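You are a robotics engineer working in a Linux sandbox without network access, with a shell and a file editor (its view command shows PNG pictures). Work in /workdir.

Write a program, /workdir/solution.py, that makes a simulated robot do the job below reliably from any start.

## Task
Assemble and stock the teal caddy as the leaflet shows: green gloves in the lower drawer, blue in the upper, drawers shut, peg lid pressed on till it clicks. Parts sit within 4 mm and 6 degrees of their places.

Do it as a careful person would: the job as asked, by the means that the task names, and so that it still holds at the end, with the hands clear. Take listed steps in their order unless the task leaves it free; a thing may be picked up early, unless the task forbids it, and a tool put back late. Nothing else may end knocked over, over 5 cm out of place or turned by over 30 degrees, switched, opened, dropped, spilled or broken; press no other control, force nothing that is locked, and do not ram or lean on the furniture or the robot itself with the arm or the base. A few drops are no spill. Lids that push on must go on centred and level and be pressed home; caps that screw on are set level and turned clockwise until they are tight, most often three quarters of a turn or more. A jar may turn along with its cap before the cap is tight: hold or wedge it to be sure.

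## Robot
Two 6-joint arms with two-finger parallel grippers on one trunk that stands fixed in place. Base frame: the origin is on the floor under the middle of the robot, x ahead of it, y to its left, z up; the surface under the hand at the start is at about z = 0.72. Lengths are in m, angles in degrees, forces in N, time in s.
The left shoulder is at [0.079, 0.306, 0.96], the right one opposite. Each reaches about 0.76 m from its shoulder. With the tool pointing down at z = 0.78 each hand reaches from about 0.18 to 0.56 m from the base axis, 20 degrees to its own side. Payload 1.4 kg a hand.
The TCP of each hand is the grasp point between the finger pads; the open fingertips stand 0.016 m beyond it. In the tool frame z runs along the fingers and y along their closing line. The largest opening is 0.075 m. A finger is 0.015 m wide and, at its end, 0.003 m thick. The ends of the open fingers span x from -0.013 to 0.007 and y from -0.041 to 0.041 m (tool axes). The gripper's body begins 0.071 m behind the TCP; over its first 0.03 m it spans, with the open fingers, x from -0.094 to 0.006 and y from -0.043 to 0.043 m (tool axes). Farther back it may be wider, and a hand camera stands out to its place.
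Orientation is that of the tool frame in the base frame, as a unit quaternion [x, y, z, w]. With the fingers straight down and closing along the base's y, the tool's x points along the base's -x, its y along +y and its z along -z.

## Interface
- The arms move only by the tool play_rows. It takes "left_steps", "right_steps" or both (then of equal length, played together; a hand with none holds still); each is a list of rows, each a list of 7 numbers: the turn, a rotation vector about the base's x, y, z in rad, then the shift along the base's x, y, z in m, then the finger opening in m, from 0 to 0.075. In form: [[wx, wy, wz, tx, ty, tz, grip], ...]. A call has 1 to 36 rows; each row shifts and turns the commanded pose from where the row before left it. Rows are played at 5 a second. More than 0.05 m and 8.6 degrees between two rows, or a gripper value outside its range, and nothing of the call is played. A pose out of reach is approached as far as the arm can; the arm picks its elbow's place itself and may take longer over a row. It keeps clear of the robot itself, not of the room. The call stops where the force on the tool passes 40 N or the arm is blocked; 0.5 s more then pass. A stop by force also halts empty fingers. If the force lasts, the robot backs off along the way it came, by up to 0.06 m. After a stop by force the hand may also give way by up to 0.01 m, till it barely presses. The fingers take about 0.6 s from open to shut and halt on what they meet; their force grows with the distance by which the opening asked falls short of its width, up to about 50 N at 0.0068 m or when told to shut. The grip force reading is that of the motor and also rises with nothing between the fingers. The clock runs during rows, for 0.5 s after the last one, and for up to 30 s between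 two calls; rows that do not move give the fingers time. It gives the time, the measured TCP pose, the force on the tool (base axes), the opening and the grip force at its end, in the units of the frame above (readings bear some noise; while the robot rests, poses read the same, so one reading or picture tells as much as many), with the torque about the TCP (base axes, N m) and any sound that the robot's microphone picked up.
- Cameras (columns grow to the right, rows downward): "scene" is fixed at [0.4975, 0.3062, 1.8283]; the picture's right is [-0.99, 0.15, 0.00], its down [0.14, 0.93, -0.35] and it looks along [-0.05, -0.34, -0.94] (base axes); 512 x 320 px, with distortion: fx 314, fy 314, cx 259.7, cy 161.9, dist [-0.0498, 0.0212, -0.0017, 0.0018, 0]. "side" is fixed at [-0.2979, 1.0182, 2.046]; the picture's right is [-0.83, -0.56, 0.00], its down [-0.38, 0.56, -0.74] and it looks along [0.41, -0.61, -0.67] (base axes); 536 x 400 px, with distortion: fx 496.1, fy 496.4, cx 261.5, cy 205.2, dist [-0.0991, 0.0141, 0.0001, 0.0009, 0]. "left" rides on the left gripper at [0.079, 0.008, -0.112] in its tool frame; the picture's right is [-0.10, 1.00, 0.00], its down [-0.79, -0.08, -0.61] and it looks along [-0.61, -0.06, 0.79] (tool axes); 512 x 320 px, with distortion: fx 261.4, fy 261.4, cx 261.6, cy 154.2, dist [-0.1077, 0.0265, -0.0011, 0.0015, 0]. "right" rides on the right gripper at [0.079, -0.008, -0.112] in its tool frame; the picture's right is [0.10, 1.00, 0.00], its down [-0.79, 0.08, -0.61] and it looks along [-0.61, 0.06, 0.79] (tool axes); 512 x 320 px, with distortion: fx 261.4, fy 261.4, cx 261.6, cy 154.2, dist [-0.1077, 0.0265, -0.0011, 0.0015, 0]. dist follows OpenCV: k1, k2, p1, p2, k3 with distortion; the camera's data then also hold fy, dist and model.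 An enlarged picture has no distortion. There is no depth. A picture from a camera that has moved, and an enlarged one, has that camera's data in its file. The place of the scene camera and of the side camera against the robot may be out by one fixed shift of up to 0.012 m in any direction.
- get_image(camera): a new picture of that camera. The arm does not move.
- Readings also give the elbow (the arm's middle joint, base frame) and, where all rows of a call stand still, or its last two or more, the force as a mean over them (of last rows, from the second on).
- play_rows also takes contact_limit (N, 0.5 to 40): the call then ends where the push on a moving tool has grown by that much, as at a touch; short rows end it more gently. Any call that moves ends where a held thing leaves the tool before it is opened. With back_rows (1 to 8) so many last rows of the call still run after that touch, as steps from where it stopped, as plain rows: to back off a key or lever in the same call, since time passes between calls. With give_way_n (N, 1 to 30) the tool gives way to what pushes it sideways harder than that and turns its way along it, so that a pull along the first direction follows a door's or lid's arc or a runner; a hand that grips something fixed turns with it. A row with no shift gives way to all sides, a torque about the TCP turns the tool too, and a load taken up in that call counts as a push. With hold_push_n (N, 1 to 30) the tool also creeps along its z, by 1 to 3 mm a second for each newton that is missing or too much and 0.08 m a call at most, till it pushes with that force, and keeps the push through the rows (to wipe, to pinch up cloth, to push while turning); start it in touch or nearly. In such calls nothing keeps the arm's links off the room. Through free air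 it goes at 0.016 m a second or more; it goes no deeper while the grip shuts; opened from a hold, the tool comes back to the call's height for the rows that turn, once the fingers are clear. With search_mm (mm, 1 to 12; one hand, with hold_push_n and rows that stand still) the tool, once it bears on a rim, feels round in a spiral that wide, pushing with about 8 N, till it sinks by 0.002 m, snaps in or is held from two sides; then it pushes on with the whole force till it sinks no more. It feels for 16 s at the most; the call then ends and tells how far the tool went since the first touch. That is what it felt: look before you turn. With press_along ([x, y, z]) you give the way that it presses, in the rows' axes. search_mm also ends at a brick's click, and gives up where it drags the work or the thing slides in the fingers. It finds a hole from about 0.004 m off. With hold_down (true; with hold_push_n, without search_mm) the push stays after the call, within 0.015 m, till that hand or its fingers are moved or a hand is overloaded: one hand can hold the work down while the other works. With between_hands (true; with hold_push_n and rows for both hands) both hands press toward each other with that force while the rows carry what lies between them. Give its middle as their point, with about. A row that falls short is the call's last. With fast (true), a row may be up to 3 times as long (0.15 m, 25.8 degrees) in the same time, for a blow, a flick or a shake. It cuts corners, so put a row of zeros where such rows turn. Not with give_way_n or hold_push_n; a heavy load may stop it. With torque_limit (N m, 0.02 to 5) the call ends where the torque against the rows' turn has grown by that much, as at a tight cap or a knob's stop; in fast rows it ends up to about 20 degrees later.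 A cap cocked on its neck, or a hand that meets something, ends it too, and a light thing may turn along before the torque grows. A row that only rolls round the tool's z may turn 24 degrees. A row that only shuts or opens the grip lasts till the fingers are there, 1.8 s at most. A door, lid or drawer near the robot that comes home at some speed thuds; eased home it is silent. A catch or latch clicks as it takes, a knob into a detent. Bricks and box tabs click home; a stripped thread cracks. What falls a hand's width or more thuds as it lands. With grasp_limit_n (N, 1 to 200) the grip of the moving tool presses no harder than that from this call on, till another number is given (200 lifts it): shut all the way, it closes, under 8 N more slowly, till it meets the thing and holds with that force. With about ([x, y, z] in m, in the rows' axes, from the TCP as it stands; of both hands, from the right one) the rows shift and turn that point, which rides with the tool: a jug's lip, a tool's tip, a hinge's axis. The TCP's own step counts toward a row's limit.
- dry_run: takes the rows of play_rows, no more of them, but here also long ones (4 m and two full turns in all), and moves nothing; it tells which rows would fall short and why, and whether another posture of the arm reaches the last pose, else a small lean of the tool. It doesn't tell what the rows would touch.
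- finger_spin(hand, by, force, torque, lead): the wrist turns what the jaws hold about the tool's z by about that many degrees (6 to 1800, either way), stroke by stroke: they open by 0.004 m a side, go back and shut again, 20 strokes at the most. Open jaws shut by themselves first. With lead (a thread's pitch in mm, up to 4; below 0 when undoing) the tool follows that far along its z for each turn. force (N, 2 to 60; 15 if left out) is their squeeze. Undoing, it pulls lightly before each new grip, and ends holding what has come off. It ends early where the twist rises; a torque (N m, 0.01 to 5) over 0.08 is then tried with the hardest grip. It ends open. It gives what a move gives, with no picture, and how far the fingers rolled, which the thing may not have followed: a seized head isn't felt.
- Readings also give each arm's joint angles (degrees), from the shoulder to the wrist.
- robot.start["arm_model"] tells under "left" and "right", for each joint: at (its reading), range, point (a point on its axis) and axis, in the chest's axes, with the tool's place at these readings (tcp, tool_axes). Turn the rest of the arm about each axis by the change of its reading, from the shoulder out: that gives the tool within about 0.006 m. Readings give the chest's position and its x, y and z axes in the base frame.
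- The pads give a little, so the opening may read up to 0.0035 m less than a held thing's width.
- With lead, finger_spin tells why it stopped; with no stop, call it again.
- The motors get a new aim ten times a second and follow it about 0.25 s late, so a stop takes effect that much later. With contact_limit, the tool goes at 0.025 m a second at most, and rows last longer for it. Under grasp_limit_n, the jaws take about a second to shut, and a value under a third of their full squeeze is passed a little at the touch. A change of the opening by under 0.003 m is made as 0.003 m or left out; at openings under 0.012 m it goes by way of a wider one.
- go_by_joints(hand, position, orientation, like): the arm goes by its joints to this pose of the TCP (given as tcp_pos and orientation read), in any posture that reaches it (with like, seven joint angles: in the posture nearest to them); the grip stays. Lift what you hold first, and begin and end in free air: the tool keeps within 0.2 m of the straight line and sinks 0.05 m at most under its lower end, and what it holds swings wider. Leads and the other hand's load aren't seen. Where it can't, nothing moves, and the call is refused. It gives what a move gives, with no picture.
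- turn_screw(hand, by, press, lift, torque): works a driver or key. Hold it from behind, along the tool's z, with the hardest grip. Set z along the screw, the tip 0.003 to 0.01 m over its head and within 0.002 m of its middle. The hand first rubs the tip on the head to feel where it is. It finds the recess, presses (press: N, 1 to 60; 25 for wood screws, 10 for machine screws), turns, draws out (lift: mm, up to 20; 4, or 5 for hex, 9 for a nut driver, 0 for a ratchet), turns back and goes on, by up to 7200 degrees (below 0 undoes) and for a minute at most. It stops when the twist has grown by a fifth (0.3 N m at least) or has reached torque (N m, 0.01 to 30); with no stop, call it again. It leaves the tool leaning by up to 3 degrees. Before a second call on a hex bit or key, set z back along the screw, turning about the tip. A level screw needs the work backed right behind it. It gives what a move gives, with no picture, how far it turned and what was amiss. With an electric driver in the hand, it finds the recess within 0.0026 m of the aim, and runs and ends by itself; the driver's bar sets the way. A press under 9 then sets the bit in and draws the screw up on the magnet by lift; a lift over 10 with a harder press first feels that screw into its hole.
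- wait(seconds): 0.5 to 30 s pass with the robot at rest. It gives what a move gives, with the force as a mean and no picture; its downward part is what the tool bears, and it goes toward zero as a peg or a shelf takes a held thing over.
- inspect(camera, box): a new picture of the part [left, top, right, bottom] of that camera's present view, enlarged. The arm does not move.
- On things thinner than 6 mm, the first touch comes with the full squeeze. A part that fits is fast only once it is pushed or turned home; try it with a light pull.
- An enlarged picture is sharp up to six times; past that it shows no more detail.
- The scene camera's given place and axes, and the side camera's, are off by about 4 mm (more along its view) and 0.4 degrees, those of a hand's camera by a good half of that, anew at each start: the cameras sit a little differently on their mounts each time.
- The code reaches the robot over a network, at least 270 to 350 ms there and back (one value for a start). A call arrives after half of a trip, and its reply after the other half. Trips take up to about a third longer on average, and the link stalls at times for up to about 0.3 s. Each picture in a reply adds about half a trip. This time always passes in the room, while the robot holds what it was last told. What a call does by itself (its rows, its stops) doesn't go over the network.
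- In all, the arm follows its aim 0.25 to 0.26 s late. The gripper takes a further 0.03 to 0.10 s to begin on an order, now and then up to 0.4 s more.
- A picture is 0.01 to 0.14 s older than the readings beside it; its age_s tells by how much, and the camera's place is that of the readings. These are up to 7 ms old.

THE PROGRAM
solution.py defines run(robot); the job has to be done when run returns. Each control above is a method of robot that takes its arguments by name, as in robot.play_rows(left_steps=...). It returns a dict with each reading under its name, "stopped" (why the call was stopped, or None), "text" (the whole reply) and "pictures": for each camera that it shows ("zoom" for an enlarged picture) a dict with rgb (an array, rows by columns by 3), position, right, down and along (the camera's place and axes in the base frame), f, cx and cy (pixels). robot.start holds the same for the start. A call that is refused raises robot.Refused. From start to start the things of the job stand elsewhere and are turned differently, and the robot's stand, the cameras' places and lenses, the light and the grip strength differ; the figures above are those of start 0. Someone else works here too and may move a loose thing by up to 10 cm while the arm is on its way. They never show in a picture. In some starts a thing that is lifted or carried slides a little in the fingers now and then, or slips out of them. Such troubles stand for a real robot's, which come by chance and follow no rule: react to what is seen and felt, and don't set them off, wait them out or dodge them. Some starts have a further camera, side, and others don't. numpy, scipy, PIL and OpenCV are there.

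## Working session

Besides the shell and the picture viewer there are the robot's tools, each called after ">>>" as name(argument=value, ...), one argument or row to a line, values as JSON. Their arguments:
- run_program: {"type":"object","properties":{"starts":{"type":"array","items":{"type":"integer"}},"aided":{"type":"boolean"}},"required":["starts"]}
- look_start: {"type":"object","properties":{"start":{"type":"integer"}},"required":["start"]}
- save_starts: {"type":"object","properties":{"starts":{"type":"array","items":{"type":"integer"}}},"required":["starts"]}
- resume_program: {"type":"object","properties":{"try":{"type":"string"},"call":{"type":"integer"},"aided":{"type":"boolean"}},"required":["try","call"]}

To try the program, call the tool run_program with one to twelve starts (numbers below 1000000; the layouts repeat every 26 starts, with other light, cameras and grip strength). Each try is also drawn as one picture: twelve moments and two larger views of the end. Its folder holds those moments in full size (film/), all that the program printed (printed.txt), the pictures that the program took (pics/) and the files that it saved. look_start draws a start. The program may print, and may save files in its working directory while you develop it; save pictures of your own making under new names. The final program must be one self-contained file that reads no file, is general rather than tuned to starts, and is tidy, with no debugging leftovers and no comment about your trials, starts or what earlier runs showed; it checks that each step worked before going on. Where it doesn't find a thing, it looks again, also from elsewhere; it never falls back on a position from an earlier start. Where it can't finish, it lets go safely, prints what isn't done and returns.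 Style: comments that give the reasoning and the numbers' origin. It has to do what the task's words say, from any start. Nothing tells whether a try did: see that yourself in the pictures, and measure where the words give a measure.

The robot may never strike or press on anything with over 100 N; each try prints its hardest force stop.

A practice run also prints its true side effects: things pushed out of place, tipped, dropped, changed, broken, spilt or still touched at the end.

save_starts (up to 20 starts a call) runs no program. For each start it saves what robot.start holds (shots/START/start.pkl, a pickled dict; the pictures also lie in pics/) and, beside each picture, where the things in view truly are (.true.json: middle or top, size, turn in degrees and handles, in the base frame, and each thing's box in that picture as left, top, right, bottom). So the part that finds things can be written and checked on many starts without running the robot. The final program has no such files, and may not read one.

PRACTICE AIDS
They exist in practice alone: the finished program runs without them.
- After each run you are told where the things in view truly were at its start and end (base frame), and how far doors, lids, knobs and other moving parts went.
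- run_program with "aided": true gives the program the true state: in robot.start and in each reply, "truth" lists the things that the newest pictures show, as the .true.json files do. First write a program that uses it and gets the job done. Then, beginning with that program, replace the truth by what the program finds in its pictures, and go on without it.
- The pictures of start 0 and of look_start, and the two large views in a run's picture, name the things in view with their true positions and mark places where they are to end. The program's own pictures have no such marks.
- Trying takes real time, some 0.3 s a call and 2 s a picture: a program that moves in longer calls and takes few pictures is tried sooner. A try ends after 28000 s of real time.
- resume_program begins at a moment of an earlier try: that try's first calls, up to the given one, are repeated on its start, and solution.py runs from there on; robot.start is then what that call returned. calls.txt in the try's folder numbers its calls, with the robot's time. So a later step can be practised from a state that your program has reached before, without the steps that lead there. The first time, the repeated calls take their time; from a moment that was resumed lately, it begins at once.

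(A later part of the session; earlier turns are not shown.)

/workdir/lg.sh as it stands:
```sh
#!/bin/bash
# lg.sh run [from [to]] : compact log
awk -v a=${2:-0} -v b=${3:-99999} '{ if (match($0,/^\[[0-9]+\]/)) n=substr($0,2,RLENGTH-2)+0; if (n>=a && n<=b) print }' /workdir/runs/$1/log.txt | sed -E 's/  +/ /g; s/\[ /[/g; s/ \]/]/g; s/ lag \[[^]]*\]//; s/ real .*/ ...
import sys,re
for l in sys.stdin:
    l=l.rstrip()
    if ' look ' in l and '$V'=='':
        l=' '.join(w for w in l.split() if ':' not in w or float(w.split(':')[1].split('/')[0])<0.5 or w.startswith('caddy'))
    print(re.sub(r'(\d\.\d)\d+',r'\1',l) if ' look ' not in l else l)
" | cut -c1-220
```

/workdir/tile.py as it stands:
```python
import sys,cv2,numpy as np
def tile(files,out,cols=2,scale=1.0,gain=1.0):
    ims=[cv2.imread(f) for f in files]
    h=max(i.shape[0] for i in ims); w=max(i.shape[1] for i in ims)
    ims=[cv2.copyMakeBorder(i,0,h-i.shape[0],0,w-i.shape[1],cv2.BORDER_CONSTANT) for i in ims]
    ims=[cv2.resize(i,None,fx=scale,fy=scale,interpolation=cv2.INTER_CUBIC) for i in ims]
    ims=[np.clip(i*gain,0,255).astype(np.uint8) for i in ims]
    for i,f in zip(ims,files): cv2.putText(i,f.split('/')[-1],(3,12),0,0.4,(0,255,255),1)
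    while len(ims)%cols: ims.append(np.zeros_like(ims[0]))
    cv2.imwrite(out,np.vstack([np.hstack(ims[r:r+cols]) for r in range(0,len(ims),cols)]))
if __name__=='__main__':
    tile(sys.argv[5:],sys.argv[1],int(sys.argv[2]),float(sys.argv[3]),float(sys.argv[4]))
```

View /workdir/runs/036_start232/film.png

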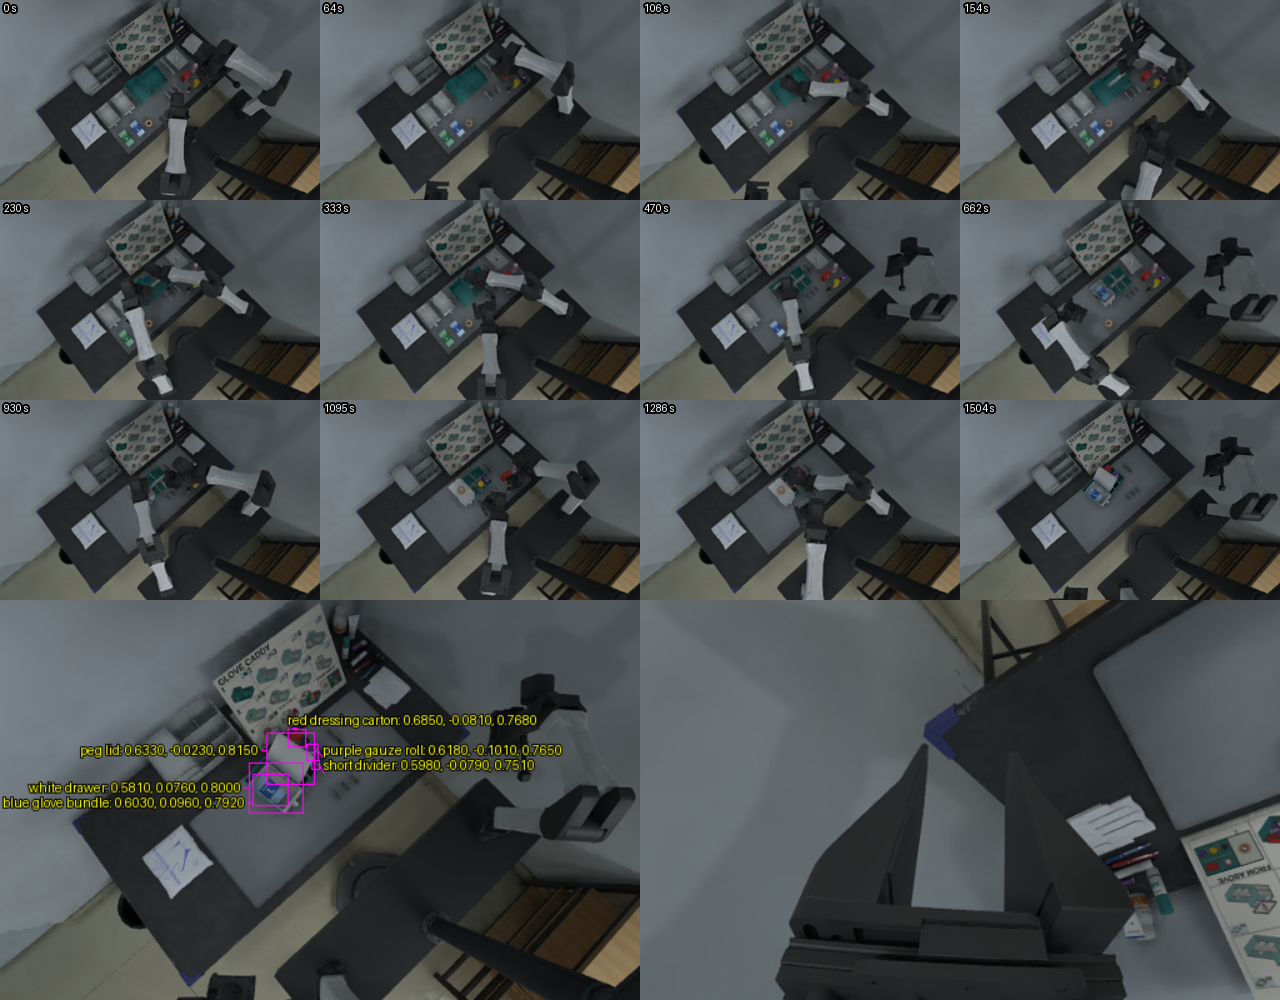

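```bash
cd /workdir && ./lg.sh 036_start232 265 376; echo ......; V=1 ./lg.sh 036_start232 570 606
```

```text
[265] look left caddy:0.91/166
[265] check the blue gloves [0.4 0.3 0.7 -0.0 -0.2 0.1] 0.9/78 off [-4 -1 -1] tilt 0
[265] checkpoint the peg lid
[265] plan the peg lid right 1.3 turn 0.0 last 0.0 at [0. 0. 33.] azimuth 60 tilt 50
[265] route top 961.4 ease 1.0
[266] l tcp [201.8 450.1 960.4] F [0.9, 0.8, 0.3] op 61.6
[266] route top 983.6 ease 0.6
[267] l tcp [542.2 220.6 956.6] F [1.1, 0.5, 0.4] op 61.6
[268] look left caddy:0.85/97
[268] watch 0.9 0.9 [542.5 222.5 956.3]
[268] route top 961.1 ease 1.0
[269] r tcp [617.6 -312.5 802.8] F [-1.6, 0.2, 0.2] op 40.0
[270] look right caddy:0.88/83
[271] r tcp [615.4 -312.1 777.6] F [-1.2, 0.9, 0.0] op 40.0
[272] look right caddy:0.88/68 short:0.37/9
[273] r tcp [616.0 -312.5 756.0] F [-1.9, 1.2, 0.9] op 40.0
[274] r tcp [617. -312.4 755.9] F [-0.8, -1.0, 0.4] op 21.2
[274] route top 890.6 ease 1.0
[275] r tcp [632.5 -215.2 840.4] F [0.5, 0.5, -0.4] op 0.0 stopped in row 8 (right hand): the held thing left the tool; the commanded pose is now the measured one
[276] r tcp [632.5 -215.2 840.5] F [-0.2, -0.9, -0.6] op 0.0
[276] TROUBLE the right arm was stopped: stopped in row 8 (right hand): the held thing left the tool; the commanded pose is now the measured one
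[276] checkpoint trouble
[277] l tcp [542.9 221.2 956.7] F [-0.6, -0.2, -0.9] op 68.6
[278] r tcp [632.5 -215.2 840.5] F [0.1, -0.2, -0.3] op 0.0
[279] r tcp [632.5 -215.3 840.5] F [0.8, 0.4, -1.0] op 20.0
[279] route top 983.5 ease 0.7
[280] l tcp [198.0 450.2 961.3] F [0.1, 0.3, 0.0] op 68.6
[281] r tcp [632. -214.7 863.8] F [1.1, 0.2, 0.0] op 20.0
[281] route top 965.7 ease 1.0
[282] r tcp [199.5 -449.0 960.2] F [0.7, -0.1, 0.2] op 20.0
[288] left lid 0.4 4.0
[288] found lid 0.5 [600.7 -283.6] 84.0
[288] left lid 0.4 3.1
[288] plan the peg lid right 1.0 turn 180.0 last 0.0 at [0. 0. 33.] azimuth -130 tilt 50
[288] route top 980.8 ease 0.8
[289] l tcp [531.9 217.8 955.6] F [-1.7, -0.1, -1.2] op 68.6
[290] look left caddy:0.84/100
[290] watch 0.9 0.9 [532.2 219.4 955.3]
[290] route top 960.2 ease 1.0
[291] r tcp [602.1 -285.3 802.3] F [-0.1, 0.2, 1.1] op 40.0
[292] reconsider lid 0.4 0.4
[292] reconsider arms 0.3 0.4
[292] look right lid:0.41/122
[293] r tcp [606.2 -280.9 785.3] F [-3.5, -1.5, 2.0] op 40.0
[294] reconsider lid 0.3 0.4
[294] reconsider arms 0.3 0.3
[294] look right lid:0.32/145
[294] TROUBLE the lid is not where it was
[294] checkpoint trouble
[295] l tcp [533.9 217.5 953.1] F [0.9, -0.2, 0.3] op 74.6
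[296] r tcp [606.2 -281.5 785.6] F [-0.5, -0.8, 1.6] op 46.9
[296] route top 979.3 ease 0.9
[297] l tcp [200.1 450.0 960.9] F [0.6, -0.4, -0.3] op 74.6
[297] route top 960.0 ease 1.0
[298] r tcp [199.2 -445.6 959.5] F [0.4, -0.3, 0.9] op 47.0
[304] lost lid 0.4 1.4
[304] left lid 0.4 4.0
[304] found lid 0.4 [601.1 -281.7] -94.8
[304] left lid 0.4 3.2
[304] plan the peg lid right 1.3 turn 0.0 last 0.0 at [0. 0. 33.] azimuth 50 tilt 50
[304] route top 968.4 ease 1.0
[305] l tcp [513.5 210.2 954.3] F [-1.7, -0.1, 0.1] op 74.6
[306] look left caddy:0.81/131
[306] watch 0.9 0.9 [513.5 212.1 954.2]
[306] route top 959.5 ease 1.0
[307] r tcp [603.0 -282.5 800.0] F [-0.3, 0.2, 1.2] op 40.0
[308] reconsider lid 0.3 0.4
[308] reconsider arms 0.3 0.3
[308] look right lid:0.36/117
[309] r tcp [606.7 -282.1 785.2] F [0.3, -0.3, 1.8] op 40.0
[310] reconsider lid 0.3 0.4
[310] reconsider arms 0.3 0.3
[310] look right lid:0.34/142
[311] r tcp [608.5 -283.6 783.8] F [0.1, 0.3, 2.0] op 39.8
[312] r tcp [607.8 -282.6 783.0] F [0.0, -0.3, 3.6] op 40.0
[313] r tcp [607.7 -282.6 782.7] F [1.3, -0.6, 2.8] op 40.0
[314] r tcp [613.9 -283.6 775.7] F [-0.9, 0.0, 7.6] op 39.8
[315] r tcp [614.8 -283.9 775.0] F [-0.4, -0.5, 7.6] op 39.8
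[316] r tcp [615.3 -284.0 774.9] F [0.1, 0.9, 7.1] op 39.8
[317] r tcp [615.6 -284.7 773.9] F [-2.8, -0.7, 7.4] op 40.0
[318] r tcp [619.5 -278.9 774.8] F [0.1, -0.3, 5.6] op 0.0
[318] TROUBLE the fingers shut to 0.0 mm on the lid
[318] checkpoint trouble
[319] l tcp [514.4 210.3 954.4] F [-1.0, 0.2, -0.1] op 74.6
[320] r tcp [613.7 -284.7 773.3] F [-0.1, -0.3, 6.6] op 20.0
[320] route top 968.4 ease 1.0
[321] l tcp [199.8 450.9 963.0] F [0.2, -0.3, 0.2] op 74.6
[321] route top 960.0 ease 1.0
[322] r tcp [195.3 -437.8 951.5] F [0.0, -0.9, -0.4] op 20.0
[328] lost lid 0.4 20.2
[328] found lid 0.6 [603.3 -267.5] -6.0
[328] left lid 0.4 3.1
[328] plan the peg lid right 1.3 turn 0.0 last 0.0 at [0. 0. 33.] azimuth 50 tilt 50
[328] route top 984.3 ease 0.6
[329] l tcp [542.0 217.0 954.7] F [-1.0, 0.2, -0.3] op 74.6
[330] look left caddy:0.84/100
[330] watch 0.9 0.9 [541.8 218.7 954.3]
[330] route top 951.5 ease 1.0
[331] r tcp [591.8 -267.4 793.6] F [-2.8, -0.5, 1.5] op 40.0
[332] reconsider lid 0.4 0.4
[332] look right caddy:0.89/139 lid:0.42/150
[333] r tcp [601.0 -264.5 794.7] F [0.3, -1.4, 0.6] op 40.0
[334] r tcp [601.5 -264.6 777.1] F [1.8, -0.7, -0.4] op 40.0
[335] reconsider lid 0.4 0.4
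[335] look right caddy:0.87/119 short:0.36/16 lid:0.41/171
[336] r tcp [603.2 -265.8 759.5] F [-4.7, 1.0, 2.3] op 40.0
[337] r tcp [602.1 -263.6 756.7] F [-1.5, 1.0, -0.3] op 40.0
[338] r tcp [601.6 -262.8 757.8] F [-0.5, -0.2, 1.1] op 21.2
[338] route top 891.9 ease 1.0
[339] r tcp [574.0 45.5 876.6] F [-2.2, -1.0, -1.6] op 21.2
[341] reconsider lid 0.4 0.5
[341] look right caddy:0.94/116 drawer:0.49/10 lid:0.47/309
[341] at [-6.0 -4.7 26.0 2.7 -2.0 -0.1] in hand [-0.9 0.0 -8.4 -0. -4.9 -0.0] off [-4 -1 -1] tilt 6
[342] r tcp [581.8 51.6 861.3] F [-1.3, -0.8, -0.1] op 21.1
[344] reconsider lid 0.4 0.6
[344] look right caddy:0.80/131 pink:0.45/28
[344] at [-0.1 -0.0 12.8 2.4 -0.0 1.5] in hand [-0.9 -0.3 -10.5 -2.3 -6.7 0.0] off [-5 -1 1] tilt 3
[345] r tcp [582.1 53.8 859.4] F [-3.2, -2.4, -1.7] op 21.1
[347] look right caddy:0.72/133
[347] at [0.1 0.8 11.2 -0.1 0.2 0.1] in hand [-0.9 -0.3 -10.5 -2.4 -6.7 0.0] off [-6 -1 0] tilt 1
[348] r tcp [582.6 54.2 852.4] F [-1.6, -0.7, 1.5] op 21.1
[350] look right caddy:0.75/119 pink:0.40/25
[350] at [0.6 1.6 4.6 0.0 -0.1 0.5] in hand [-1.4 -0.3 -11.1 -2.5 -6.7 0.0] off [-5 -2 1] tilt 1
[351] r tcp [582.1 55.8 852.2] F [3.1, 0.9, 0.6] op 21.1
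[353] look right caddy:0.83/156 pink:0.32/23
[353] at [0.4 3.1 3.8 0.6 -0.2 0.2] in hand [-1.5 -0.3 -11.0 -2.5 -6.7 0.1] off [-6 -2 0] tilt 1
[354] r tcp [582.8 56.0 852.4] F [1.8, 1.8, 1.1] op 21.1
[356] look right caddy:0.61/152 pink:0.35/24
[356] at [0.8 3.5 4.0 0.3 -0.2 0.1] in hand [-1.5 -0.3 -11.1 -2.5 -6.8 0.1] off [-6 -1 0] tilt 1
[357] r tcp [582.7 55.9 851.7] F [-3.8, -1.7, 0.8] op 21.1
[358] r tcp [582.2 58.2 854.9] F [0.7, 1.3, -0.4] op 21.2
[359] r tcp [581.4 54. 858.8] F [-3.6, -3.1, -0.4] op 21.2
[361] look right caddy:0.65/130 blue:0.44/18
[361] at [-1.2 2.6 10.2 0.9 -0.6 0.2] in hand [-0.5 -0.3 -10.4 -2.5 -7.9 0.0] off [-5 -3 -1] tilt 2
[362] r tcp [583.2 53.0 859.1] F [-8.1, -4.7, -1.7] op 21.2
[364] look right caddy:0.68/137
[364] at [1.8 1.2 11.0 0.1 -0.5 0.1] in hand [-1.2 -0.3 -11.2 -2.6 -8.5 0.0] off [-5 -2 0] tilt 0
[365] r tcp [583.0 52.1 857.6] F [-4.3, -3.0, -1.2] op 21.2
[367] look right caddy:0.65/141 blue:0.42/14
[367] at [0.3 0.7 9.9 0. 0.2 0.1] in hand [-1.2 -0.2 -11.3 -2.6 -8.4 0.0] off [-5 -2 0] tilt 1
[368] r tcp [585.0 56.0 853.0] F [1.7, 1.6, 2.4] op 21.2
[370] look right caddy:0.85/132 pink:0.42/29
[370] at [3.4 3.5 4.9 0.7 -1.0 0.1] in hand [-1.5 -0.2 -11.3 -2.7 -8.3 -0.0] off [-6 -1 0] tilt 1
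[371] r tcp [581.7 53.1 848.6] F [-6.2, -4.6, -1.0] op 21.2
[373] look right caddy:0.71/173 pink:0.41/24
[373] at [0.0 0.7 1.4 0.2 0.1 -0.0] in hand [-1.7 -0.2 -11.4 -2.7 -8.3 -0.0] off [-6 0 1] tilt 1
[374] r tcp [582.1 53.3 848.5] F [1.7, 0.9, 0.7] op 21.1 heard: snap
[375] r tcp [583.3 55.3 851.0] F [-0.9, 0.2, -0.3] op 29.2
[376] r tcp [586.7 58.5 896.0] F [0.8, 1.2, 0.5] op 29.2
[376] checkpoint the tape roll
[376] plan the tape roll left 1.2 turn 0.0 last 0.0 at [0. 0. 19.] azimuth -30 tilt 40
[376] route top 977.6 ease 0.4
......
[570] look right hand:0.73/74 caddy:0.81/285 yellow:0.88/76 red:0.83/77 tape:0.90/115 brown:0.61/91 long:0.74/30 lid:0.68/265 purple:0.58/88 drawer:0.68/21 drawer:0.79/59 short:0.57/12 short:0.04/11 short:0.69/14 pink:0.
[570] at [2.8 -0.0 2. 0.2 -0.4 0.0] in hand [-1.8 0.0 0.8 0.1 1.6 -0.2] off [-6 -2 0] tilt 2
[571] r tcp [614.0 -40.7 833.9] F [1.4, 0.2, -1.2] op 23.8
[573] look right hand:0.77/74 caddy:0.84/277 yellow:0.88/77 red:0.84/74 tape:0.88/118 brown:0.62/88 long:0.76/30 lid:0.70/258 purple:0.59/90 drawer:0.74/24 drawer:0.84/62 short:0.58/12 short:0.08/9 short:0.72/13 pink:0.7
[573] at [0.0 0.5 1.8 -0.1 0. 0.0] in hand [-1.8 0.0 0.9 0.1 1.7 -0.2] off [-5 -2 1] tilt 2
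[574] r tcp [614.5 -40.0 835.1] F [1.4, 0.3, -0.4] op 28.7
[575] r tcp [615.6 -38.9 875.8] F [-0.2, -0.4, -0.7] op 28.7
[577] look right hand:0.75/71 caddy:0.79/152 tape:0.80/245 pink:0.56/100 lid:0.78/289 yellow:0.71/38 red:0.61/31 purple:0.46/90 drawer:0.66/23 drawer:0.81/63 brown:0.74/59 long:0.55/16 short:0.64/12 short:0.56/11 short:0
[577] check the pink bottle [0.5 0.9 -0.6 -0.7 0.2 0.0] 0.5/100 off [-6 -2 -1] tilt 0
[577] checkpoint review
[578] look left hand:0.77/57 caddy:0.75/113 yellow:0.78/16 red:0.56/11 purple:0.38/35 drawer:0.64/23 drawer:0.49/28 tape:0.86/39 pink:0.72/21 brown:0.74/16 lid:0.71/86
[578] check the lower drawer [0.1 0.1 0.3 -0.2 -0.2 -0.1] 0.6/23 off [-5 -1 0] tilt 0
[579] reconsider drawer 0.5 0.6
[579] look left hand:0.78/57 caddy:0.76/110 yellow:0.78/16 red:0.55/11 purple:0.39/35 drawer:0.65/22 drawer:0.69/27 tape:0.85/39 pink:0.71/21 brown:0.74/16 lid:0.71/80
[579] check the upper drawer [-4.4 2.3 -7.6 0.7 3.2 0.9] 0.6/27 off [-8 1 -3] tilt 0
[579] plan the upper drawer left 0.1 turn 0.0 last 0.0 at [-92. 0. 26.] azimuth 0 tilt 40
[579] route top 960.0 ease 1.0
[580] r tcp [201.1 -449.7 963.9] F [0.5, -1.0, 0.6] op 28.7
[580] route top 1036.4 ease 1.0
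[581] l tcp [198.8 450.6 959.2] F [0.8, 0.5, -0.2] op 55.8
[581] route top 963.9 ease 1.0
[582] r tcp [388.0 -130.1 908.6] F [-1.3, -0.7, -0.4] op 28.7
[583] look right hand:0.85/71 caddy:0.76/99 yellow:0.79/18 red:0.75/12 drawer:0.46/30 drawer:0.54/23 tape:0.61/72 pink:0.70/52 brown:0.74/32 lid:0.61/84
[583] watch 0.9 0.9 [388.4 -128.8 909.0]
[583] route top 959.2 ease 1.0
[584] l tcp [481.3 48.1 853.0] F [0.2, -0.8, -0.1] op 27.8
[586] look left hand:0.87/106 caddy:0.81/253 yellow:0.82/77 red:0.81/36 purple:0.89/62 drawer:0.81/75 drawer:0.62/99 tape:0.71/190 pink:0.51/141 brown:0.62/111 long:0.85/23 short:0.56/10 short:0.69/17 lid:0.75/166
[587] l tcp [484.4 47. 826.9] F [2.6, -2.4, -0.3] op 27.8
[589] look left hand:0.86/113 caddy:0.84/280 yellow:0.81/79 red:0.75/37 purple:0.92/62 drawer:0.78/106 drawer:0.57/83 tape:0.74/198 pink:0.46/130 brown:0.63/112 long:0.80/24 short:0.66/17 lid:0.72/152
[590] l tcp [482.4 47.8 805.2] F [2.0, -1.7, 0.2] op 27.8
[591] l tcp [482.2 48. 804.9] F [-1.2, 0.8, 0.9] op 9.2
[591] route top 934.5 ease 1.0
[592] l tcp [321.9 35.9 845.1] F [-2.9, 0.2, 2.2] op 9.2
[594] reconsider caddy 0.0 0.1
[594] reconsider arms 0.1 0.2
[594] reconsider drawer 0.4 0.5
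[594] look left hand:0.84/107 caddy:0.05/167 yellow:0.41/17 red:0.17/14 purple:0.11/42 drawer:0.08/65 tape:0.07/82 lid:0.13/50 brown:0.04/29 drawer:0.49/197
[594] TROUBLE the caddy is not where it was
[594] checkpoint trouble
[595] l tcp [321.9 36.1 844.9] F [-1.1, -0.6, -0.4] op 9.1
[596] r tcp [388.6 -129.5 908.8] F [-0.1, -0.4, -0.2] op 35.8
[596] route top 960.0 ease 1.0
[597] l tcp [199.0 452.7 955.3] F [0.8, 0.4, -1.0] op 9.1 heard: pop
[597] route top 960.0 ease 1.0
[598] r tcp [201.1 -450.9 960.4] F [1.3, 0.0, 0.0] op 35.8
[604] lost caddy 0.0 23.2
[604] left caddy 0.3 14.3
[604] left caddy 0.3 14.3
[604] left caddy 0.3 14.3
[604] TROUBLE the caddy is not seen
[604] checkpoint trouble
[605] l tcp [199.0 452.7 955.5] F [0.5, -0.1, -0.7] op 9.1
```

```bash
cd /workdir && ./lg.sh 036_start238 0 150 | grep -v "route top\|  *[lr] tcp" | head -120
```

```text
[9] found caddy 0.6 [609.3 -71.1] 0.0
[9] found drawer 0.8 [619.6 138.7] 0.0
[9] found green 0.7 [426.3 271.1] 0.0
[9] found red 0.7 [473.6 -310.4] -1.2
[9] found drawer 0.8 [620.4 266.0] 0.0
[9] found yellow 0.7 [389.7 -324.8] 0.0
[9] found purple 0.8 [389.1 -395.1] 0.0
[9] found blue 0.6 [425.7 175.3] 0.0
[9] found lid 0.8 [619.8 -365.8] 0.0
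[9] found tape 0.9 [399.4 96.2] 0.0
[9] found pink 0.7 [474.2 -391.1] 0.0
[9] found brown 0.7 [389.2 -260.5] 0.0
[9] left lid 0.5 4.8
[9] left lid 0.3 2.3
[9] found long 0.8 [615.2 -265.1] 0.0
[9] found short 0.9 [449. -124.5] 0.0
[9] found short 0.9 [449.8 -166.3] 0.0
[9] left long 0.6 4.7
[9] found short 0.8 [449.8 -208.8] 0.0
[9] left long 0.5 3.8
[9] left long 0.4 3.7
[9] left long 0.5 3.6
[11] look left caddy:0.75/202 short:0.15/15 short:0.17/16 short:0.15/11
[13] look left caddy:0.76/190 lid:0.29/15 short:0.29/12 short:0.41/14
[15] look left caddy:0.66/153
[17] look left caddy:0.78/195 lid:0.47/48 long:0.46/15 short:0.14/15 short:0.15/15 short:0.15/18
[20] look right caddy:0.84/212 short:0.15/13
[22] look right caddy:0.85/234 short:0.10/14
[24] look right caddy:0.80/149
[26] look right caddy:0.79/186 short:0.06/28
[26] checkpoint the long divider
[26] slide right [607.9 -68.0] 0.0 to [591.9 -88.0] -18.0 at 0.0 tilt 45.0
[28] look right caddy:0.83/158
[30] look right caddy:0.79/207
[37] look right caddy:0.84/248
[37] caddy [0.5 1.2 0.0 -0. -0.0 0.1] guess [-0.4 0.1 0.5 0.1 0.1 0.0] [(597, -83, 777, -90.0, 0)]
[41] look right caddy:0.81/248
[41] caddy [0.9 0.6 0.0 -0.0 0.0 0.3] guess [-0.4 -0.0 0.1 -0.0 0.0 -0.1] [(597, -85, 777, -107.0, 0)]
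[44] look right caddy:0.82/182
[44] slid [0.6 1.9 0.0 0.0 0.0 0.7] [(597, -85, 776, -107.0, 0)]
[44] plan the long divider right 1.2 turn 0.0 last 0.0 at [-30. 0. 55.] azimuth 0 tilt 30
[47] look left caddy:0.69/198 long:0.44/9 short:0.27/10
[47] watch 0.6 0.6 [247.7 -16.9 993.6]
[49] look right caddy:0.88/137
[51] look right caddy:0.89/161
[56] look right caddy:0.69/309 short:0.15/32
[56] at [-10.3 -0.5 71.7 -0.2 -0.1 0.2] in hand [-1.3 0.0 -0.4 0.0 -0.1 -0.0] off [-5 0 0] tilt 0
[59] look right caddy:0.70/314 short:0.10/39
[59] at [-4.5 -0.6 61.6 -0.6 1.2 0.2] in hand [-1.2 0.0 -0.8 0.0 -0.1 -0.1] off [-5 0 0] tilt 2
[62] look right caddy:0.72/309 short:0.09/42
[63] TROUBLE the short is not where it was
[63] checkpoint trouble
[73] lost blue 0.6 1.4
[73] found blue 0.6 [425.3 179.5] 0.2
[73] slide left [592.4 -84.8] -17.5 to [575.9 -56.0] 0.0 at 0.0 tilt 55.0
[76] look left caddy:0.88/199
[78] look left caddy:0.87/245
[84] look left caddy:0.72/193
[84] caddy [0.6 -1.4 -0.0 0.0 0. -0.7] guess [0.7 1.4 0.9 0.1 0.1 0.5] [(597, -88, 777, -91.0, 0)]
[89] look left caddy:0.74/194
[89] caddy [0.6 -1.6 0.0 0. 0. -0.0] guess [0.6 -0.3 1.4 -0.0 -0.0 -0.0] [(579, -60, 777, -90.0, 0)]
[92] look left caddy:0.84/238
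[92] slid [-0.2 -1.3 0.0 0.0 0.0 -0.1] [(579, -60, 776, -90.0, 0)]
[92] plan the long divider right 0.6 turn 0.0 last 37.6 at [-30.7 -0.0 53.7] azimuth 0 tilt 30
[95] look left caddy:0.77/167 short:0.08/9
[95] watch 0.8 0.8 [400.2 -76.6 914.4]
[99] look right caddy:0.70/342 short:0.06/40
[99] TROUBLE the short is not where it was
[99] checkpoint trouble
[110] lost blue 0.6 1.4
[110] found blue 0.6 [425.8 181.0] 0.0
[110] plan the long divider right 0.6 turn 0.0 last 37.6 at [-30.9 -0.0 53.6] azimuth 0 tilt 30
[112] look left caddy:0.76/165
[112] watch 0.8 0.8 [400.7 -79.1 917.4]
[116] look right caddy:0.72/336 short:0.04/33
[116] at [-6.6 -1.3 75.8 -7.3 -0. 0.2] in hand [0.0 0.0 0.0 0.0 0.0 0.] off [-4 1 0] tilt 7
[119] look right caddy:0.67/365 short:0.07/47 short:0.48/12
[120] TROUBLE the short is not where it was
[120] checkpoint trouble
[131] lost blue 0.6 0.0
[131] found blue 0.6 [425.3 179.9] 0.2
[131] plan the long divider right 0.6 turn 0.0 last 37.6 at [-30.3 -0.0 53.4] azimuth 0 tilt 30
[133] look left caddy:0.76/165
[133] watch 0.8 0.8 [397.6 -81.3 915.7]
[137] look right caddy:0.72/346 short:0.04/35
[137] at [-8.5 0.0 72.9 -6.9 0.1 -0.1] in hand [-0.1 0.0 0.2 0.0 -0.0 -0.0] off [-4 1 1] tilt 7
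[140] look right caddy:0.68/343 short:0.06/48 short:0.46/12
[141] TROUBLE the short is not where it was
[141] checkpoint trouble
```

```bash
cd /workdir && ls runs/036_start238/o0[0-6]* && python3 tile.py /tmp/v1.png 1 1 1.2 runs/036_start238/o062_right.jpg runs/036_start238/o099_right.jpg; ./lg.sh 036_start238 141 260 | grep -v "route top\|  *[lr] tcp" | head -70
```

```text
runs/036_start238/o009_survey.jpg
runs/036_start238/o011_left.jpg
runs/036_start238/o013_left.jpg
runs/036_start238/o015_left.jpg
runs/036_start238/o017_left.jpg
runs/036_start238/o020_right.jpg
runs/036_start238/o022_right.jpg
runs/036_start238/o024_right.jpg
runs/036_start238/o026_right.jpg
runs/036_start238/o028_right.jpg
runs/036_start238/o030_right.jpg
runs/036_start238/o037_right.jpg
runs/036_start238/o041_right.jpg
runs/036_start238/o044_right.jpg
runs/036_start238/o047_left.jpg
runs/036_start238/o049_right.jpg
runs/036_start238/o051_right.jpg
runs/036_start238/o056_right.jpg
runs/036_start238/o059_right.jpg
runs/036_start238/o062_right.jpg
[141] TROUBLE the short is not where it was
[141] checkpoint trouble
[151] lost blue 0.6 1.4
[151] found blue 0.6 [425.6 180.7] 0.0
[151] plan the long divider right 0.6 turn 0.0 last 37.6 at [-30.4 -0.1 53.5] azimuth 0 tilt 30
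[153] look left caddy:0.75/174
[153] watch 0.8 0.8 [399.6 -80.4 916.3]
[157] look right caddy:0.70/340 short:0.04/37
[157] at [-9.9 0.8 70.4 -6.9 0.3 -0.1] in hand [-0.1 0.0 0.3 0.0 0.0 -0.] off [-4 1 0] tilt 7
[160] look right caddy:0.69/350 short:0.05/46 short:0.44/11
[160] at [-7.0 -0.3 61.2 -7.1 1.4 -0.0] in hand [0.0 0.0 -0.1 0.0 0.0 -0.0] off [-4 0 0] tilt 7
[163] look right caddy:0.70/357 short:0.02/46
[164] TROUBLE the short is not where it was
[164] checkpoint trouble
[174] lost blue 0.6 0.0
[174] found blue 0.6 [425.6 180.5] 0.0
[174] plan the long divider right 0.6 turn 0.0 last 37.6 at [-30.3 -0.1 53.5] azimuth 0 tilt 30
[176] look left caddy:0.76/166
[176] watch 0.8 0.8 [398.0 -81.6 916.4]
[180] look right caddy:0.73/345 short:0.05/39
[180] at [-7.9 2.2 71.3 -7.0 -0.1 0.0] in hand [-0.2 0.0 0.3 0. 0.0 -0.] off [-4 0 0] tilt 7
[183] look right caddy:0.69/354 short:0.04/47 short:0.49/12
[183] at [-7.5 -0.7 60.5 -7.1 1.7 -0.4] in hand [0.0 0.0 -0.0 0.0 0.0 -0.0] off [-4 1 1] tilt 7
[186] look right caddy:0.69/359 short:0.05/49 short:0.49/12
[186] at [-5.9 1.3 56.6 -6.9 1.3 -0.0] in hand [-0.0 0.0 0.0 0.0 0.0 -0.0] off [-4 0 1] tilt 7
[189] look right caddy:0.72/354 short:0.05/47
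[189] at [-5.9 1.3 58.2 -6.8 1.8 -0.1] in hand [-0.0 0.0 0.2 0.0 0.0 -0.0] off [-4 0 0] tilt 7
[192] look right caddy:0.71/353 short:0.06/49
[192] at [-4.8 2.0 56.0 -7.0 1.5 0.1] in hand [-0.2 0.0 0.5 0.0 0.1 -0.0] off [-4 0 0] tilt 7
[196] look right caddy:0.66/374 short:0.07/45
[196] at [-0.4 -0.4 37.2 -7.2 0.9 -0.0] in hand [-0.2 0.0 0.3 0. 0.0 -0.0] off [-4 0 0] tilt 7
[199] look right caddy:0.68/390 short:0.12/43
[199] at [0.1 -0.7 33.7 -7.4 0.4 0.0] in hand [-0.2 0.0 0.4 0.0 0.0 -0.0] off [-4 1 1] tilt 7
[203] look right caddy:0.80/430 short:0.05/51
[203] check the long divider [-0.3 -0.1 1. -0.2 -0.1 0.0] 0.9/155 off [-4 1 0] tilt 0
[203] checkpoint the back divider
[203] plan the back divider right 1.3 turn 0.0 last 0.0 at [-5. 0. 42.] azimuth 0 tilt 35
[206] look left caddy:0.77/168 short:0.30/10
[206] watch 0.3 0.3 [507.8 55.7 966.3]
[208] look right caddy:0.88/231 short:0.09/24
[210] look right caddy:0.89/209 short:0.14/28
[215] look right caddy:0.86/414
[215] at [-9.3 2. 79.1 0.0 0.5 -0.0] in hand [-0.6 -0. -1.8 -0.0 0.4 -0.0] off [-3 -1 0] tilt 0
[218] look right caddy:0.84/382
[218] at [-5.4 -1.0 59.5 0.1 5.7 0.1] in hand [-0.4 -0. -1.7 -0.0 0.1 -0.0] off [-3 -1 -1] tilt 6
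[221] look right caddy:0.84/379
[221] at [-3.9 -0.7 59.6 -0.0 5.9 -0.0] in hand [-0.5 -0. -1.8 -0.0 0.1 -0.0] off [-4 0 0] tilt 6
[225] look right caddy:0.86/544
[225] at [0.0 -0.5 24.3 0.2 0.9 0.0] in hand [-0.5 0. -1.5 -0.0 0.4 -0.0] off [-4 0 -1] tilt 1
[228] look right caddy:0.85/519
[228] at [0.4 -0.2 0.7 0.2 0.0 0.0] in hand [-0.5 0.0 -1.7 -0.0 0.4 -0.0] off [-4 0 0] tilt 0
[232] look right caddy:0.83/546
[232] check the back divider [0.0 -0.0 0.5 0.1 0.1 0.3] 0.8/40 off [-4 1 0] tilt 0
[232] checkpoint the front right divider
[232] plan the front right divider right 1.3 turn 0.0 last 0.0 at [-5. 0. 42.] azimuth 0 tilt 15
[232] watch 0.4 0.4 [508.4 55.5 966.5]
[234] look right caddy:0.87/168
[236] look right caddy:0.85/141
[242] look right caddy:0.86/500 brown:0.28/15
[242] at [-11.0 0.7 57.0 -0.2 0.1 0.1] in hand [2.0 -0.0 -1.2 0.0 -0.1 -0.0] off [-4 -1 0] tilt 0
[245] look right caddy:0.85/521
[245] at [-3.8 0.5 40.3 0.0 1.3 -0.0] in hand [1.7 -0.0 -1.0 0.0 -0.2 -0.1] off [-4 0 0] tilt 1
[249] look right caddy:0.84/534
[249] at [0.9 -0.6 23.2 0.0 0.7 0.0] in hand [1.5 -0.0 -1.1 0.0 -0.1 -0.1] off [-4 0 1] tilt 1
[252] look right caddy:0.86/533
[252] at [2.5 -0.2 1.7 0.0 -2.1 0.0] in hand [1.4 -0.0 -1.8 0.0 -2.3 -0.1] off [-4 0 1] tilt 0
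[256] look right caddy:0.86/544
[256] check the front right divider [0.8 -0.2 0.6 0.0 0.0 0.3] 0.8/55 off [-5 0 0] tilt 0
[256] checkpoint the front left divider
[256] plan the front left divider right 1.2 turn 0.0 last 0.0 at [-15. 0. 42.] azimuth 0 tilt 20
```

View /tmp/v1.png

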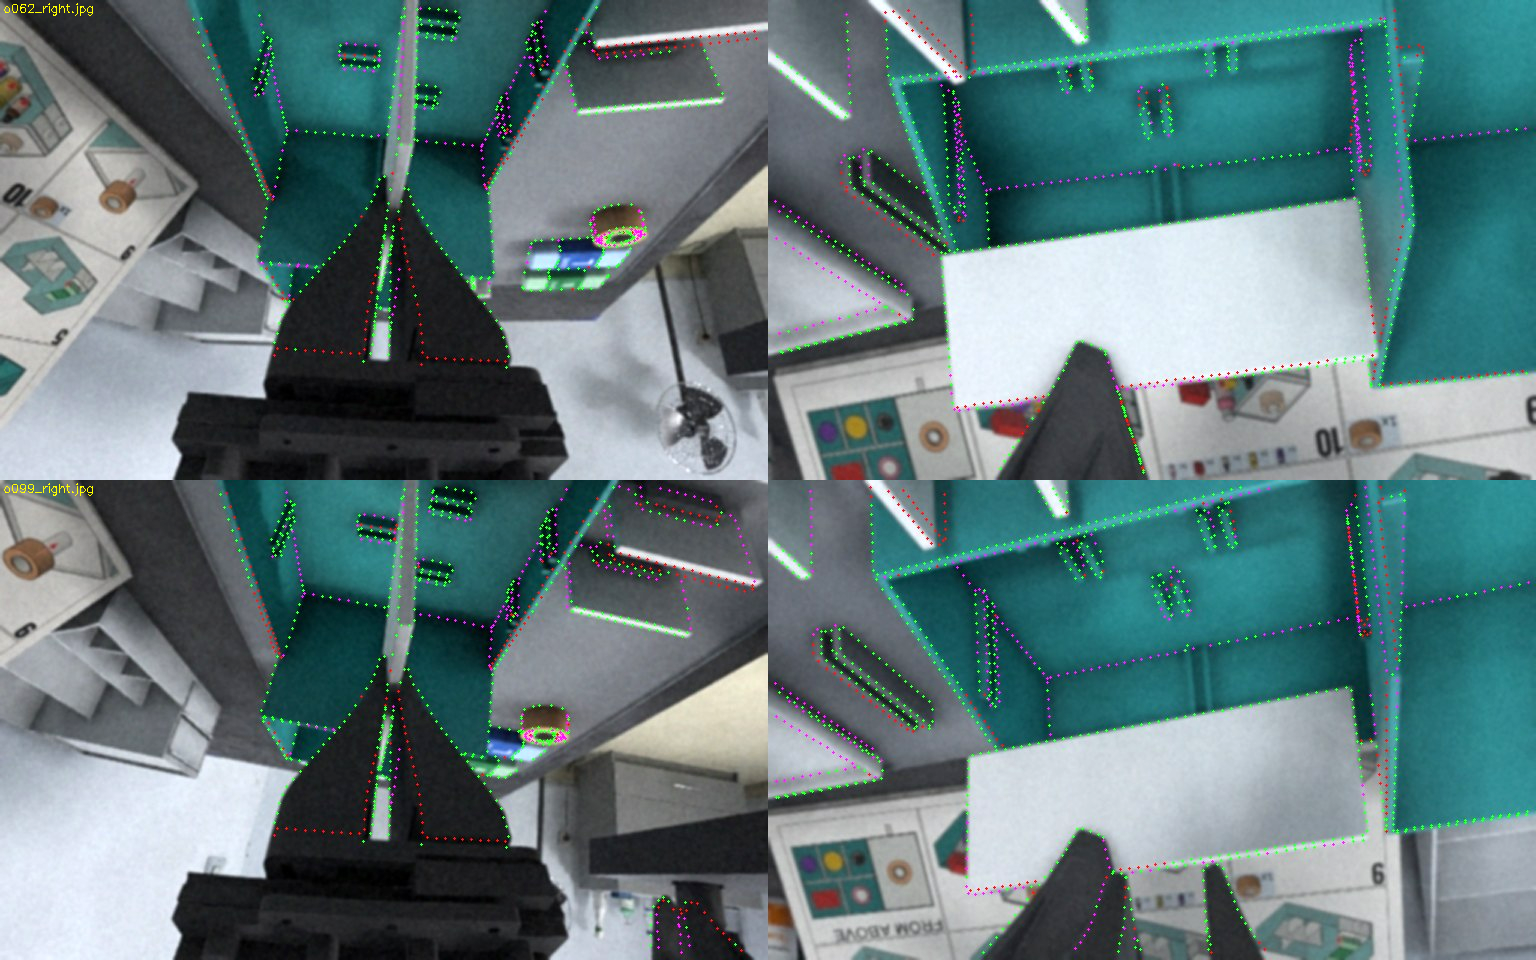

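```bash
cd /workdir && for r in 233 236 237; do echo == $r; grep -n "TROUBLE" runs/036_start$r/log.txt | cut -c1-120; done; ./lg.sh 036_start233 0 999 | grep -B12 -A14 "TROUBLE" | cut -c1-170; ./lg.sh 036_start237 0 999 | grep -B14 -A12 "TROUBLE" | cut -c1-170
```

```text
== 233
596:[462] TROUBLE the right arm was stopped: row 2 (row 2: the arm would meet the other arm; short by 0.004 m and 0.0 de
== 236
267:[192] TROUBLE the drawer is not where it was
448:[328] TROUBLE the right arm was stopped: stopped in row 6 (right hand): the held thing left the tool; the commanded 
== 237
199:[141] TROUBLE the right arm was stopped: row 5 (row 5: the arm would meet the other arm; short by 0.004 m and 0.0 de
403:[303] TROUBLE the part rests on something above its place
[451] at [-5.5 -1.2 78.4 -0.2 1.3 0.1] in hand [2. 0.1 -3.1 -0.3 0.3 0.2] off [-3 3 1] tilt 2
[452] r tcp [592.0 -98.6 866.4] F [-1.4, -0.2, -0.4] op 18.2
[454] look right caddy:0.92/253
[454] at [0.6 0.5 65.5 0.1 0.2 0.0] in hand [2.0 0.1 -3.1 -0.3 0.3 0.3] off [-4 3 1] tilt 1
[455] r tcp [594.3 -97.6 853.9] F [0.2, -0.4, -0.7] op 18.2
[457] look right caddy:0.93/300
[457] at [3.7 1.4 53.4 0.4 -0.2 -0.3] in hand [1.9 0.1 -2.9 -0.4 0.3 0.4] off [-4 3 1] tilt 1
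[458] r tcp [591.1 -97.8 849.9] F [1.3, 0.5, -0.3] op 18.2
[460] look right caddy:0.94/370
[460] at [0.0 0.9 48.7 -0.2 0.0 0.1] in hand [1.8 0.2 -2.6 -0.5 0.2 0.4] off [-4 3 1] tilt 0
[461] r tcp [593.5 -97.4 847.1] F [5.6, 0.5, -0.5] op 18.2 right hand out of reach, approached as far as the arm can: row 2 (row 2: the arm would meet the other arm; shor
[462] r tcp [592.4 -97.8 844.9] F [0.0, -0.8, -1.0] op 18.2
[462] TROUBLE the right arm was stopped: row 2 (row 2: the arm would meet the other arm; short by 0.0 m and 0.0 degrees)
[462] checkpoint trouble
[463] l tcp [378.8 -68.5 926.8] F [0.6, 2.3, 0.0] op 23.0
[464] r tcp [592.4 -97.7 844.9] F [0.0, 0.5, 0.3] op 18.2
[464] route top 962.0 ease 1.0
[465] l tcp [198.9 448.8 961.1] F [1.6, 0.8, 1.4] op 23.0
[466] r tcp [592.1 -96.8 866.2] F [2.6, 0.1, -0.6] op 18.2
[466] route top 963.9 ease 0.4
[467] r tcp [201.2 -448.0 964.3] F [-0.2, -0.3, 0.7] op 18.2
[473] plan the brown bottle right 0.9 turn 0.0 last 0.0 at [1.3 2.9 73.4] azimuth 69 tilt 45
[473] route top 961.1 ease 1.0
[474] l tcp [362.0 -70.2 906.9] F [-0.6, 1.0, -0.7] op 23.0
[475] look left caddy:0.86/143 green:0.35/13
[475] watch 0.6 0.6 [360.4 -69.5 906.8]
[475] route top 969.8 ease 0.5
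[129] route top 958.5 ease 1.0
[130] r tcp [437.0 -258.6 813.8] F [2.7, 0.7, -0.4] op 22.1
[131] look right caddy:0.89/192
[132] r tcp [427.8 -258.4 787.6] F [0.1, 0.0, 0.9] op 22.1
[133] look right caddy:0.88/161
[134] r tcp [426.9 -259.6 765.6] F [-1.1, 0.0, -0.3] op 22.1
[135] r tcp [430.7 -258.6 766.7] F [-1.3, -1.4, 0.2] op 22.1
[136] r tcp [431.5 -258.7 767.1] F [-0.1, 0.2, 0.3] op 3.2
[136] route top 850.7 ease 0.8
[137] r tcp [520.2 -132.3 826.4] F [4.3, 1.0, 0.0] op 3.2
[139] look right caddy:0.89/578 short:0.38/13
[139] at [-8.8 -0.7 56.4 -0.2 -0.3 0.] in hand [1.8 -0.0 0.3 0.0 -0.2 0.0] off [-18 -4 -1] tilt 0
[140] r tcp [523.0 -134.0 816.6] F [-2.2, -0.9, 0.7] op 3.2 right hand out of reach, approached as far as the arm can: row 5 (row 5: the arm would meet the other arm; sho
[141] r tcp [523.0 -133.9 816.5] F [-3.8, -0.6, -0.6] op 3.2
[141] TROUBLE the right arm was stopped: row 5 (row 5: the arm would meet the other arm; short by 0.0 m and 0.0 degrees)
[141] checkpoint trouble
[142] l tcp [362.1 -76.5 888.1] F [0.2, -1.4, -0.4] op 75.0
[143] r tcp [523.0 -133.9 816.5] F [-2.6, -1.5, -0.5] op 3.2
[143] route top 960.0 ease 1.0
[144] l tcp [200.4 451.0 960.0] F [1.0, -0.3, 0.1] op 75.0
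[145] r tcp [520.5 -133.3 837.6] F [-5.4, -1.9, -1.6] op 3.2
[145] route top 967.6 ease 0.6
[146] r tcp [202.3 -449.2 960.0] F [0.3, -1.1, 0.6] op 3.2
[152] plan the front left divider right 1.2 turn 0.0 last 0.0 at [-3.2 0.0 42.6] azimuth 0 tilt 10
[152] route top 1004.1 ease 1.0
[153] l tcp [222.3 -29.7 1001.3] F [-0.4, 0.8, -0.4] op 75.0
[154] look left caddy:0.83/204
--
[295] look right caddy:0.87/166
[295] at [-2.3 -1.3 33.1 -0.0 0.4 0.3] in hand [-1.1 -0.0 0.5 -0.1 -0.3 -0.0] off [-19 -5 0] tilt 1
[296] r tcp [534.1 -24.6 816.3] F [-1.9, -0.4, -0.2] op 54.4
[297] look right caddy:0.91/189
[297] at [-2.7 -0.2 14.4 -0.4 0.4 0.1] in hand [-1.0 -0.0 0.4 -0.1 -0.2 -0.0] off [-20 -5 0] tilt 1
[298] r tcp [537.1 -24.0 818.3] F [-3.8, -1.8, 0.1] op 54.4
[299] look right caddy:0.91/183
[299] at [-0.3 3.3 16.3 0.5 0.0 0.3] in hand [-1.3 -0.0 0.8 -0.1 -0.3 -0.0] off [-18 -6 0] tilt 1
[300] r tcp [535.4 -27.6 817.7] F [-5.1, -3.3, -0.8] op 54.4
[301] look right caddy:0.92/186
[301] at [-1.3 -2.9 16.1 -0.2 0.1 -0.3] in hand [-1.1 -0.0 0.5 -0.2 -0.2 -0.0] off [-19 -6 0] tilt 0
[302] r tcp [541.5 -25.3 823.7] F [-1.5, -0.1, -0.5] op 54.4
[303] look right caddy:0.90/160 drawer:0.48/25
[303] at [5.1 1.1 23.1 0.5 -0.9 -0.1] in hand [-1.5 -0.0 1.2 -0.2 -0.5 -0.0] off [-17 -6 0] tilt 1
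[303] TROUBLE the part rests on something above its place
[303] checkpoint trouble
[304] r tcp [541.4 -25.1 824.5] F [-1.9, -0.7, 0.1] op 54.4
[304] route top 961.6 ease 0.9
[305] r tcp [198.6 -448.9 957.8] F [0.9, -0.6, -0.3] op 54.4
[311] plan the blue gloves right 0.8 turn 0.0 last 12.0 at [-46.9 0.0 22.3] azimuth -1 tilt 29
[311] route top 960.9 ease 0.9
[312] r tcp [534.9 -22.1 838.5] F [2.1, 1.1, -0.3] op 54.4
[313] look right caddy:0.86/142 drawer:0.47/21
[313] at [-0.5 2.3 36.2 0.1 0.1 -0.0] in hand [-0.2 0.0 0.3 -0. 0.0 0.0] off [-17 -4 0] tilt 1
[314] r tcp [537.2 -25.7 819.5] F [-0.1, -0.3, -0.5] op 54.4
[315] look right caddy:0.91/186
[315] at [0.6 0.9 17.6 0.3 0.0 -0.0] in hand [-0.2 0.0 0.1 -0.0 0.2 0.0] off [-17 -6 -1] tilt 1
```

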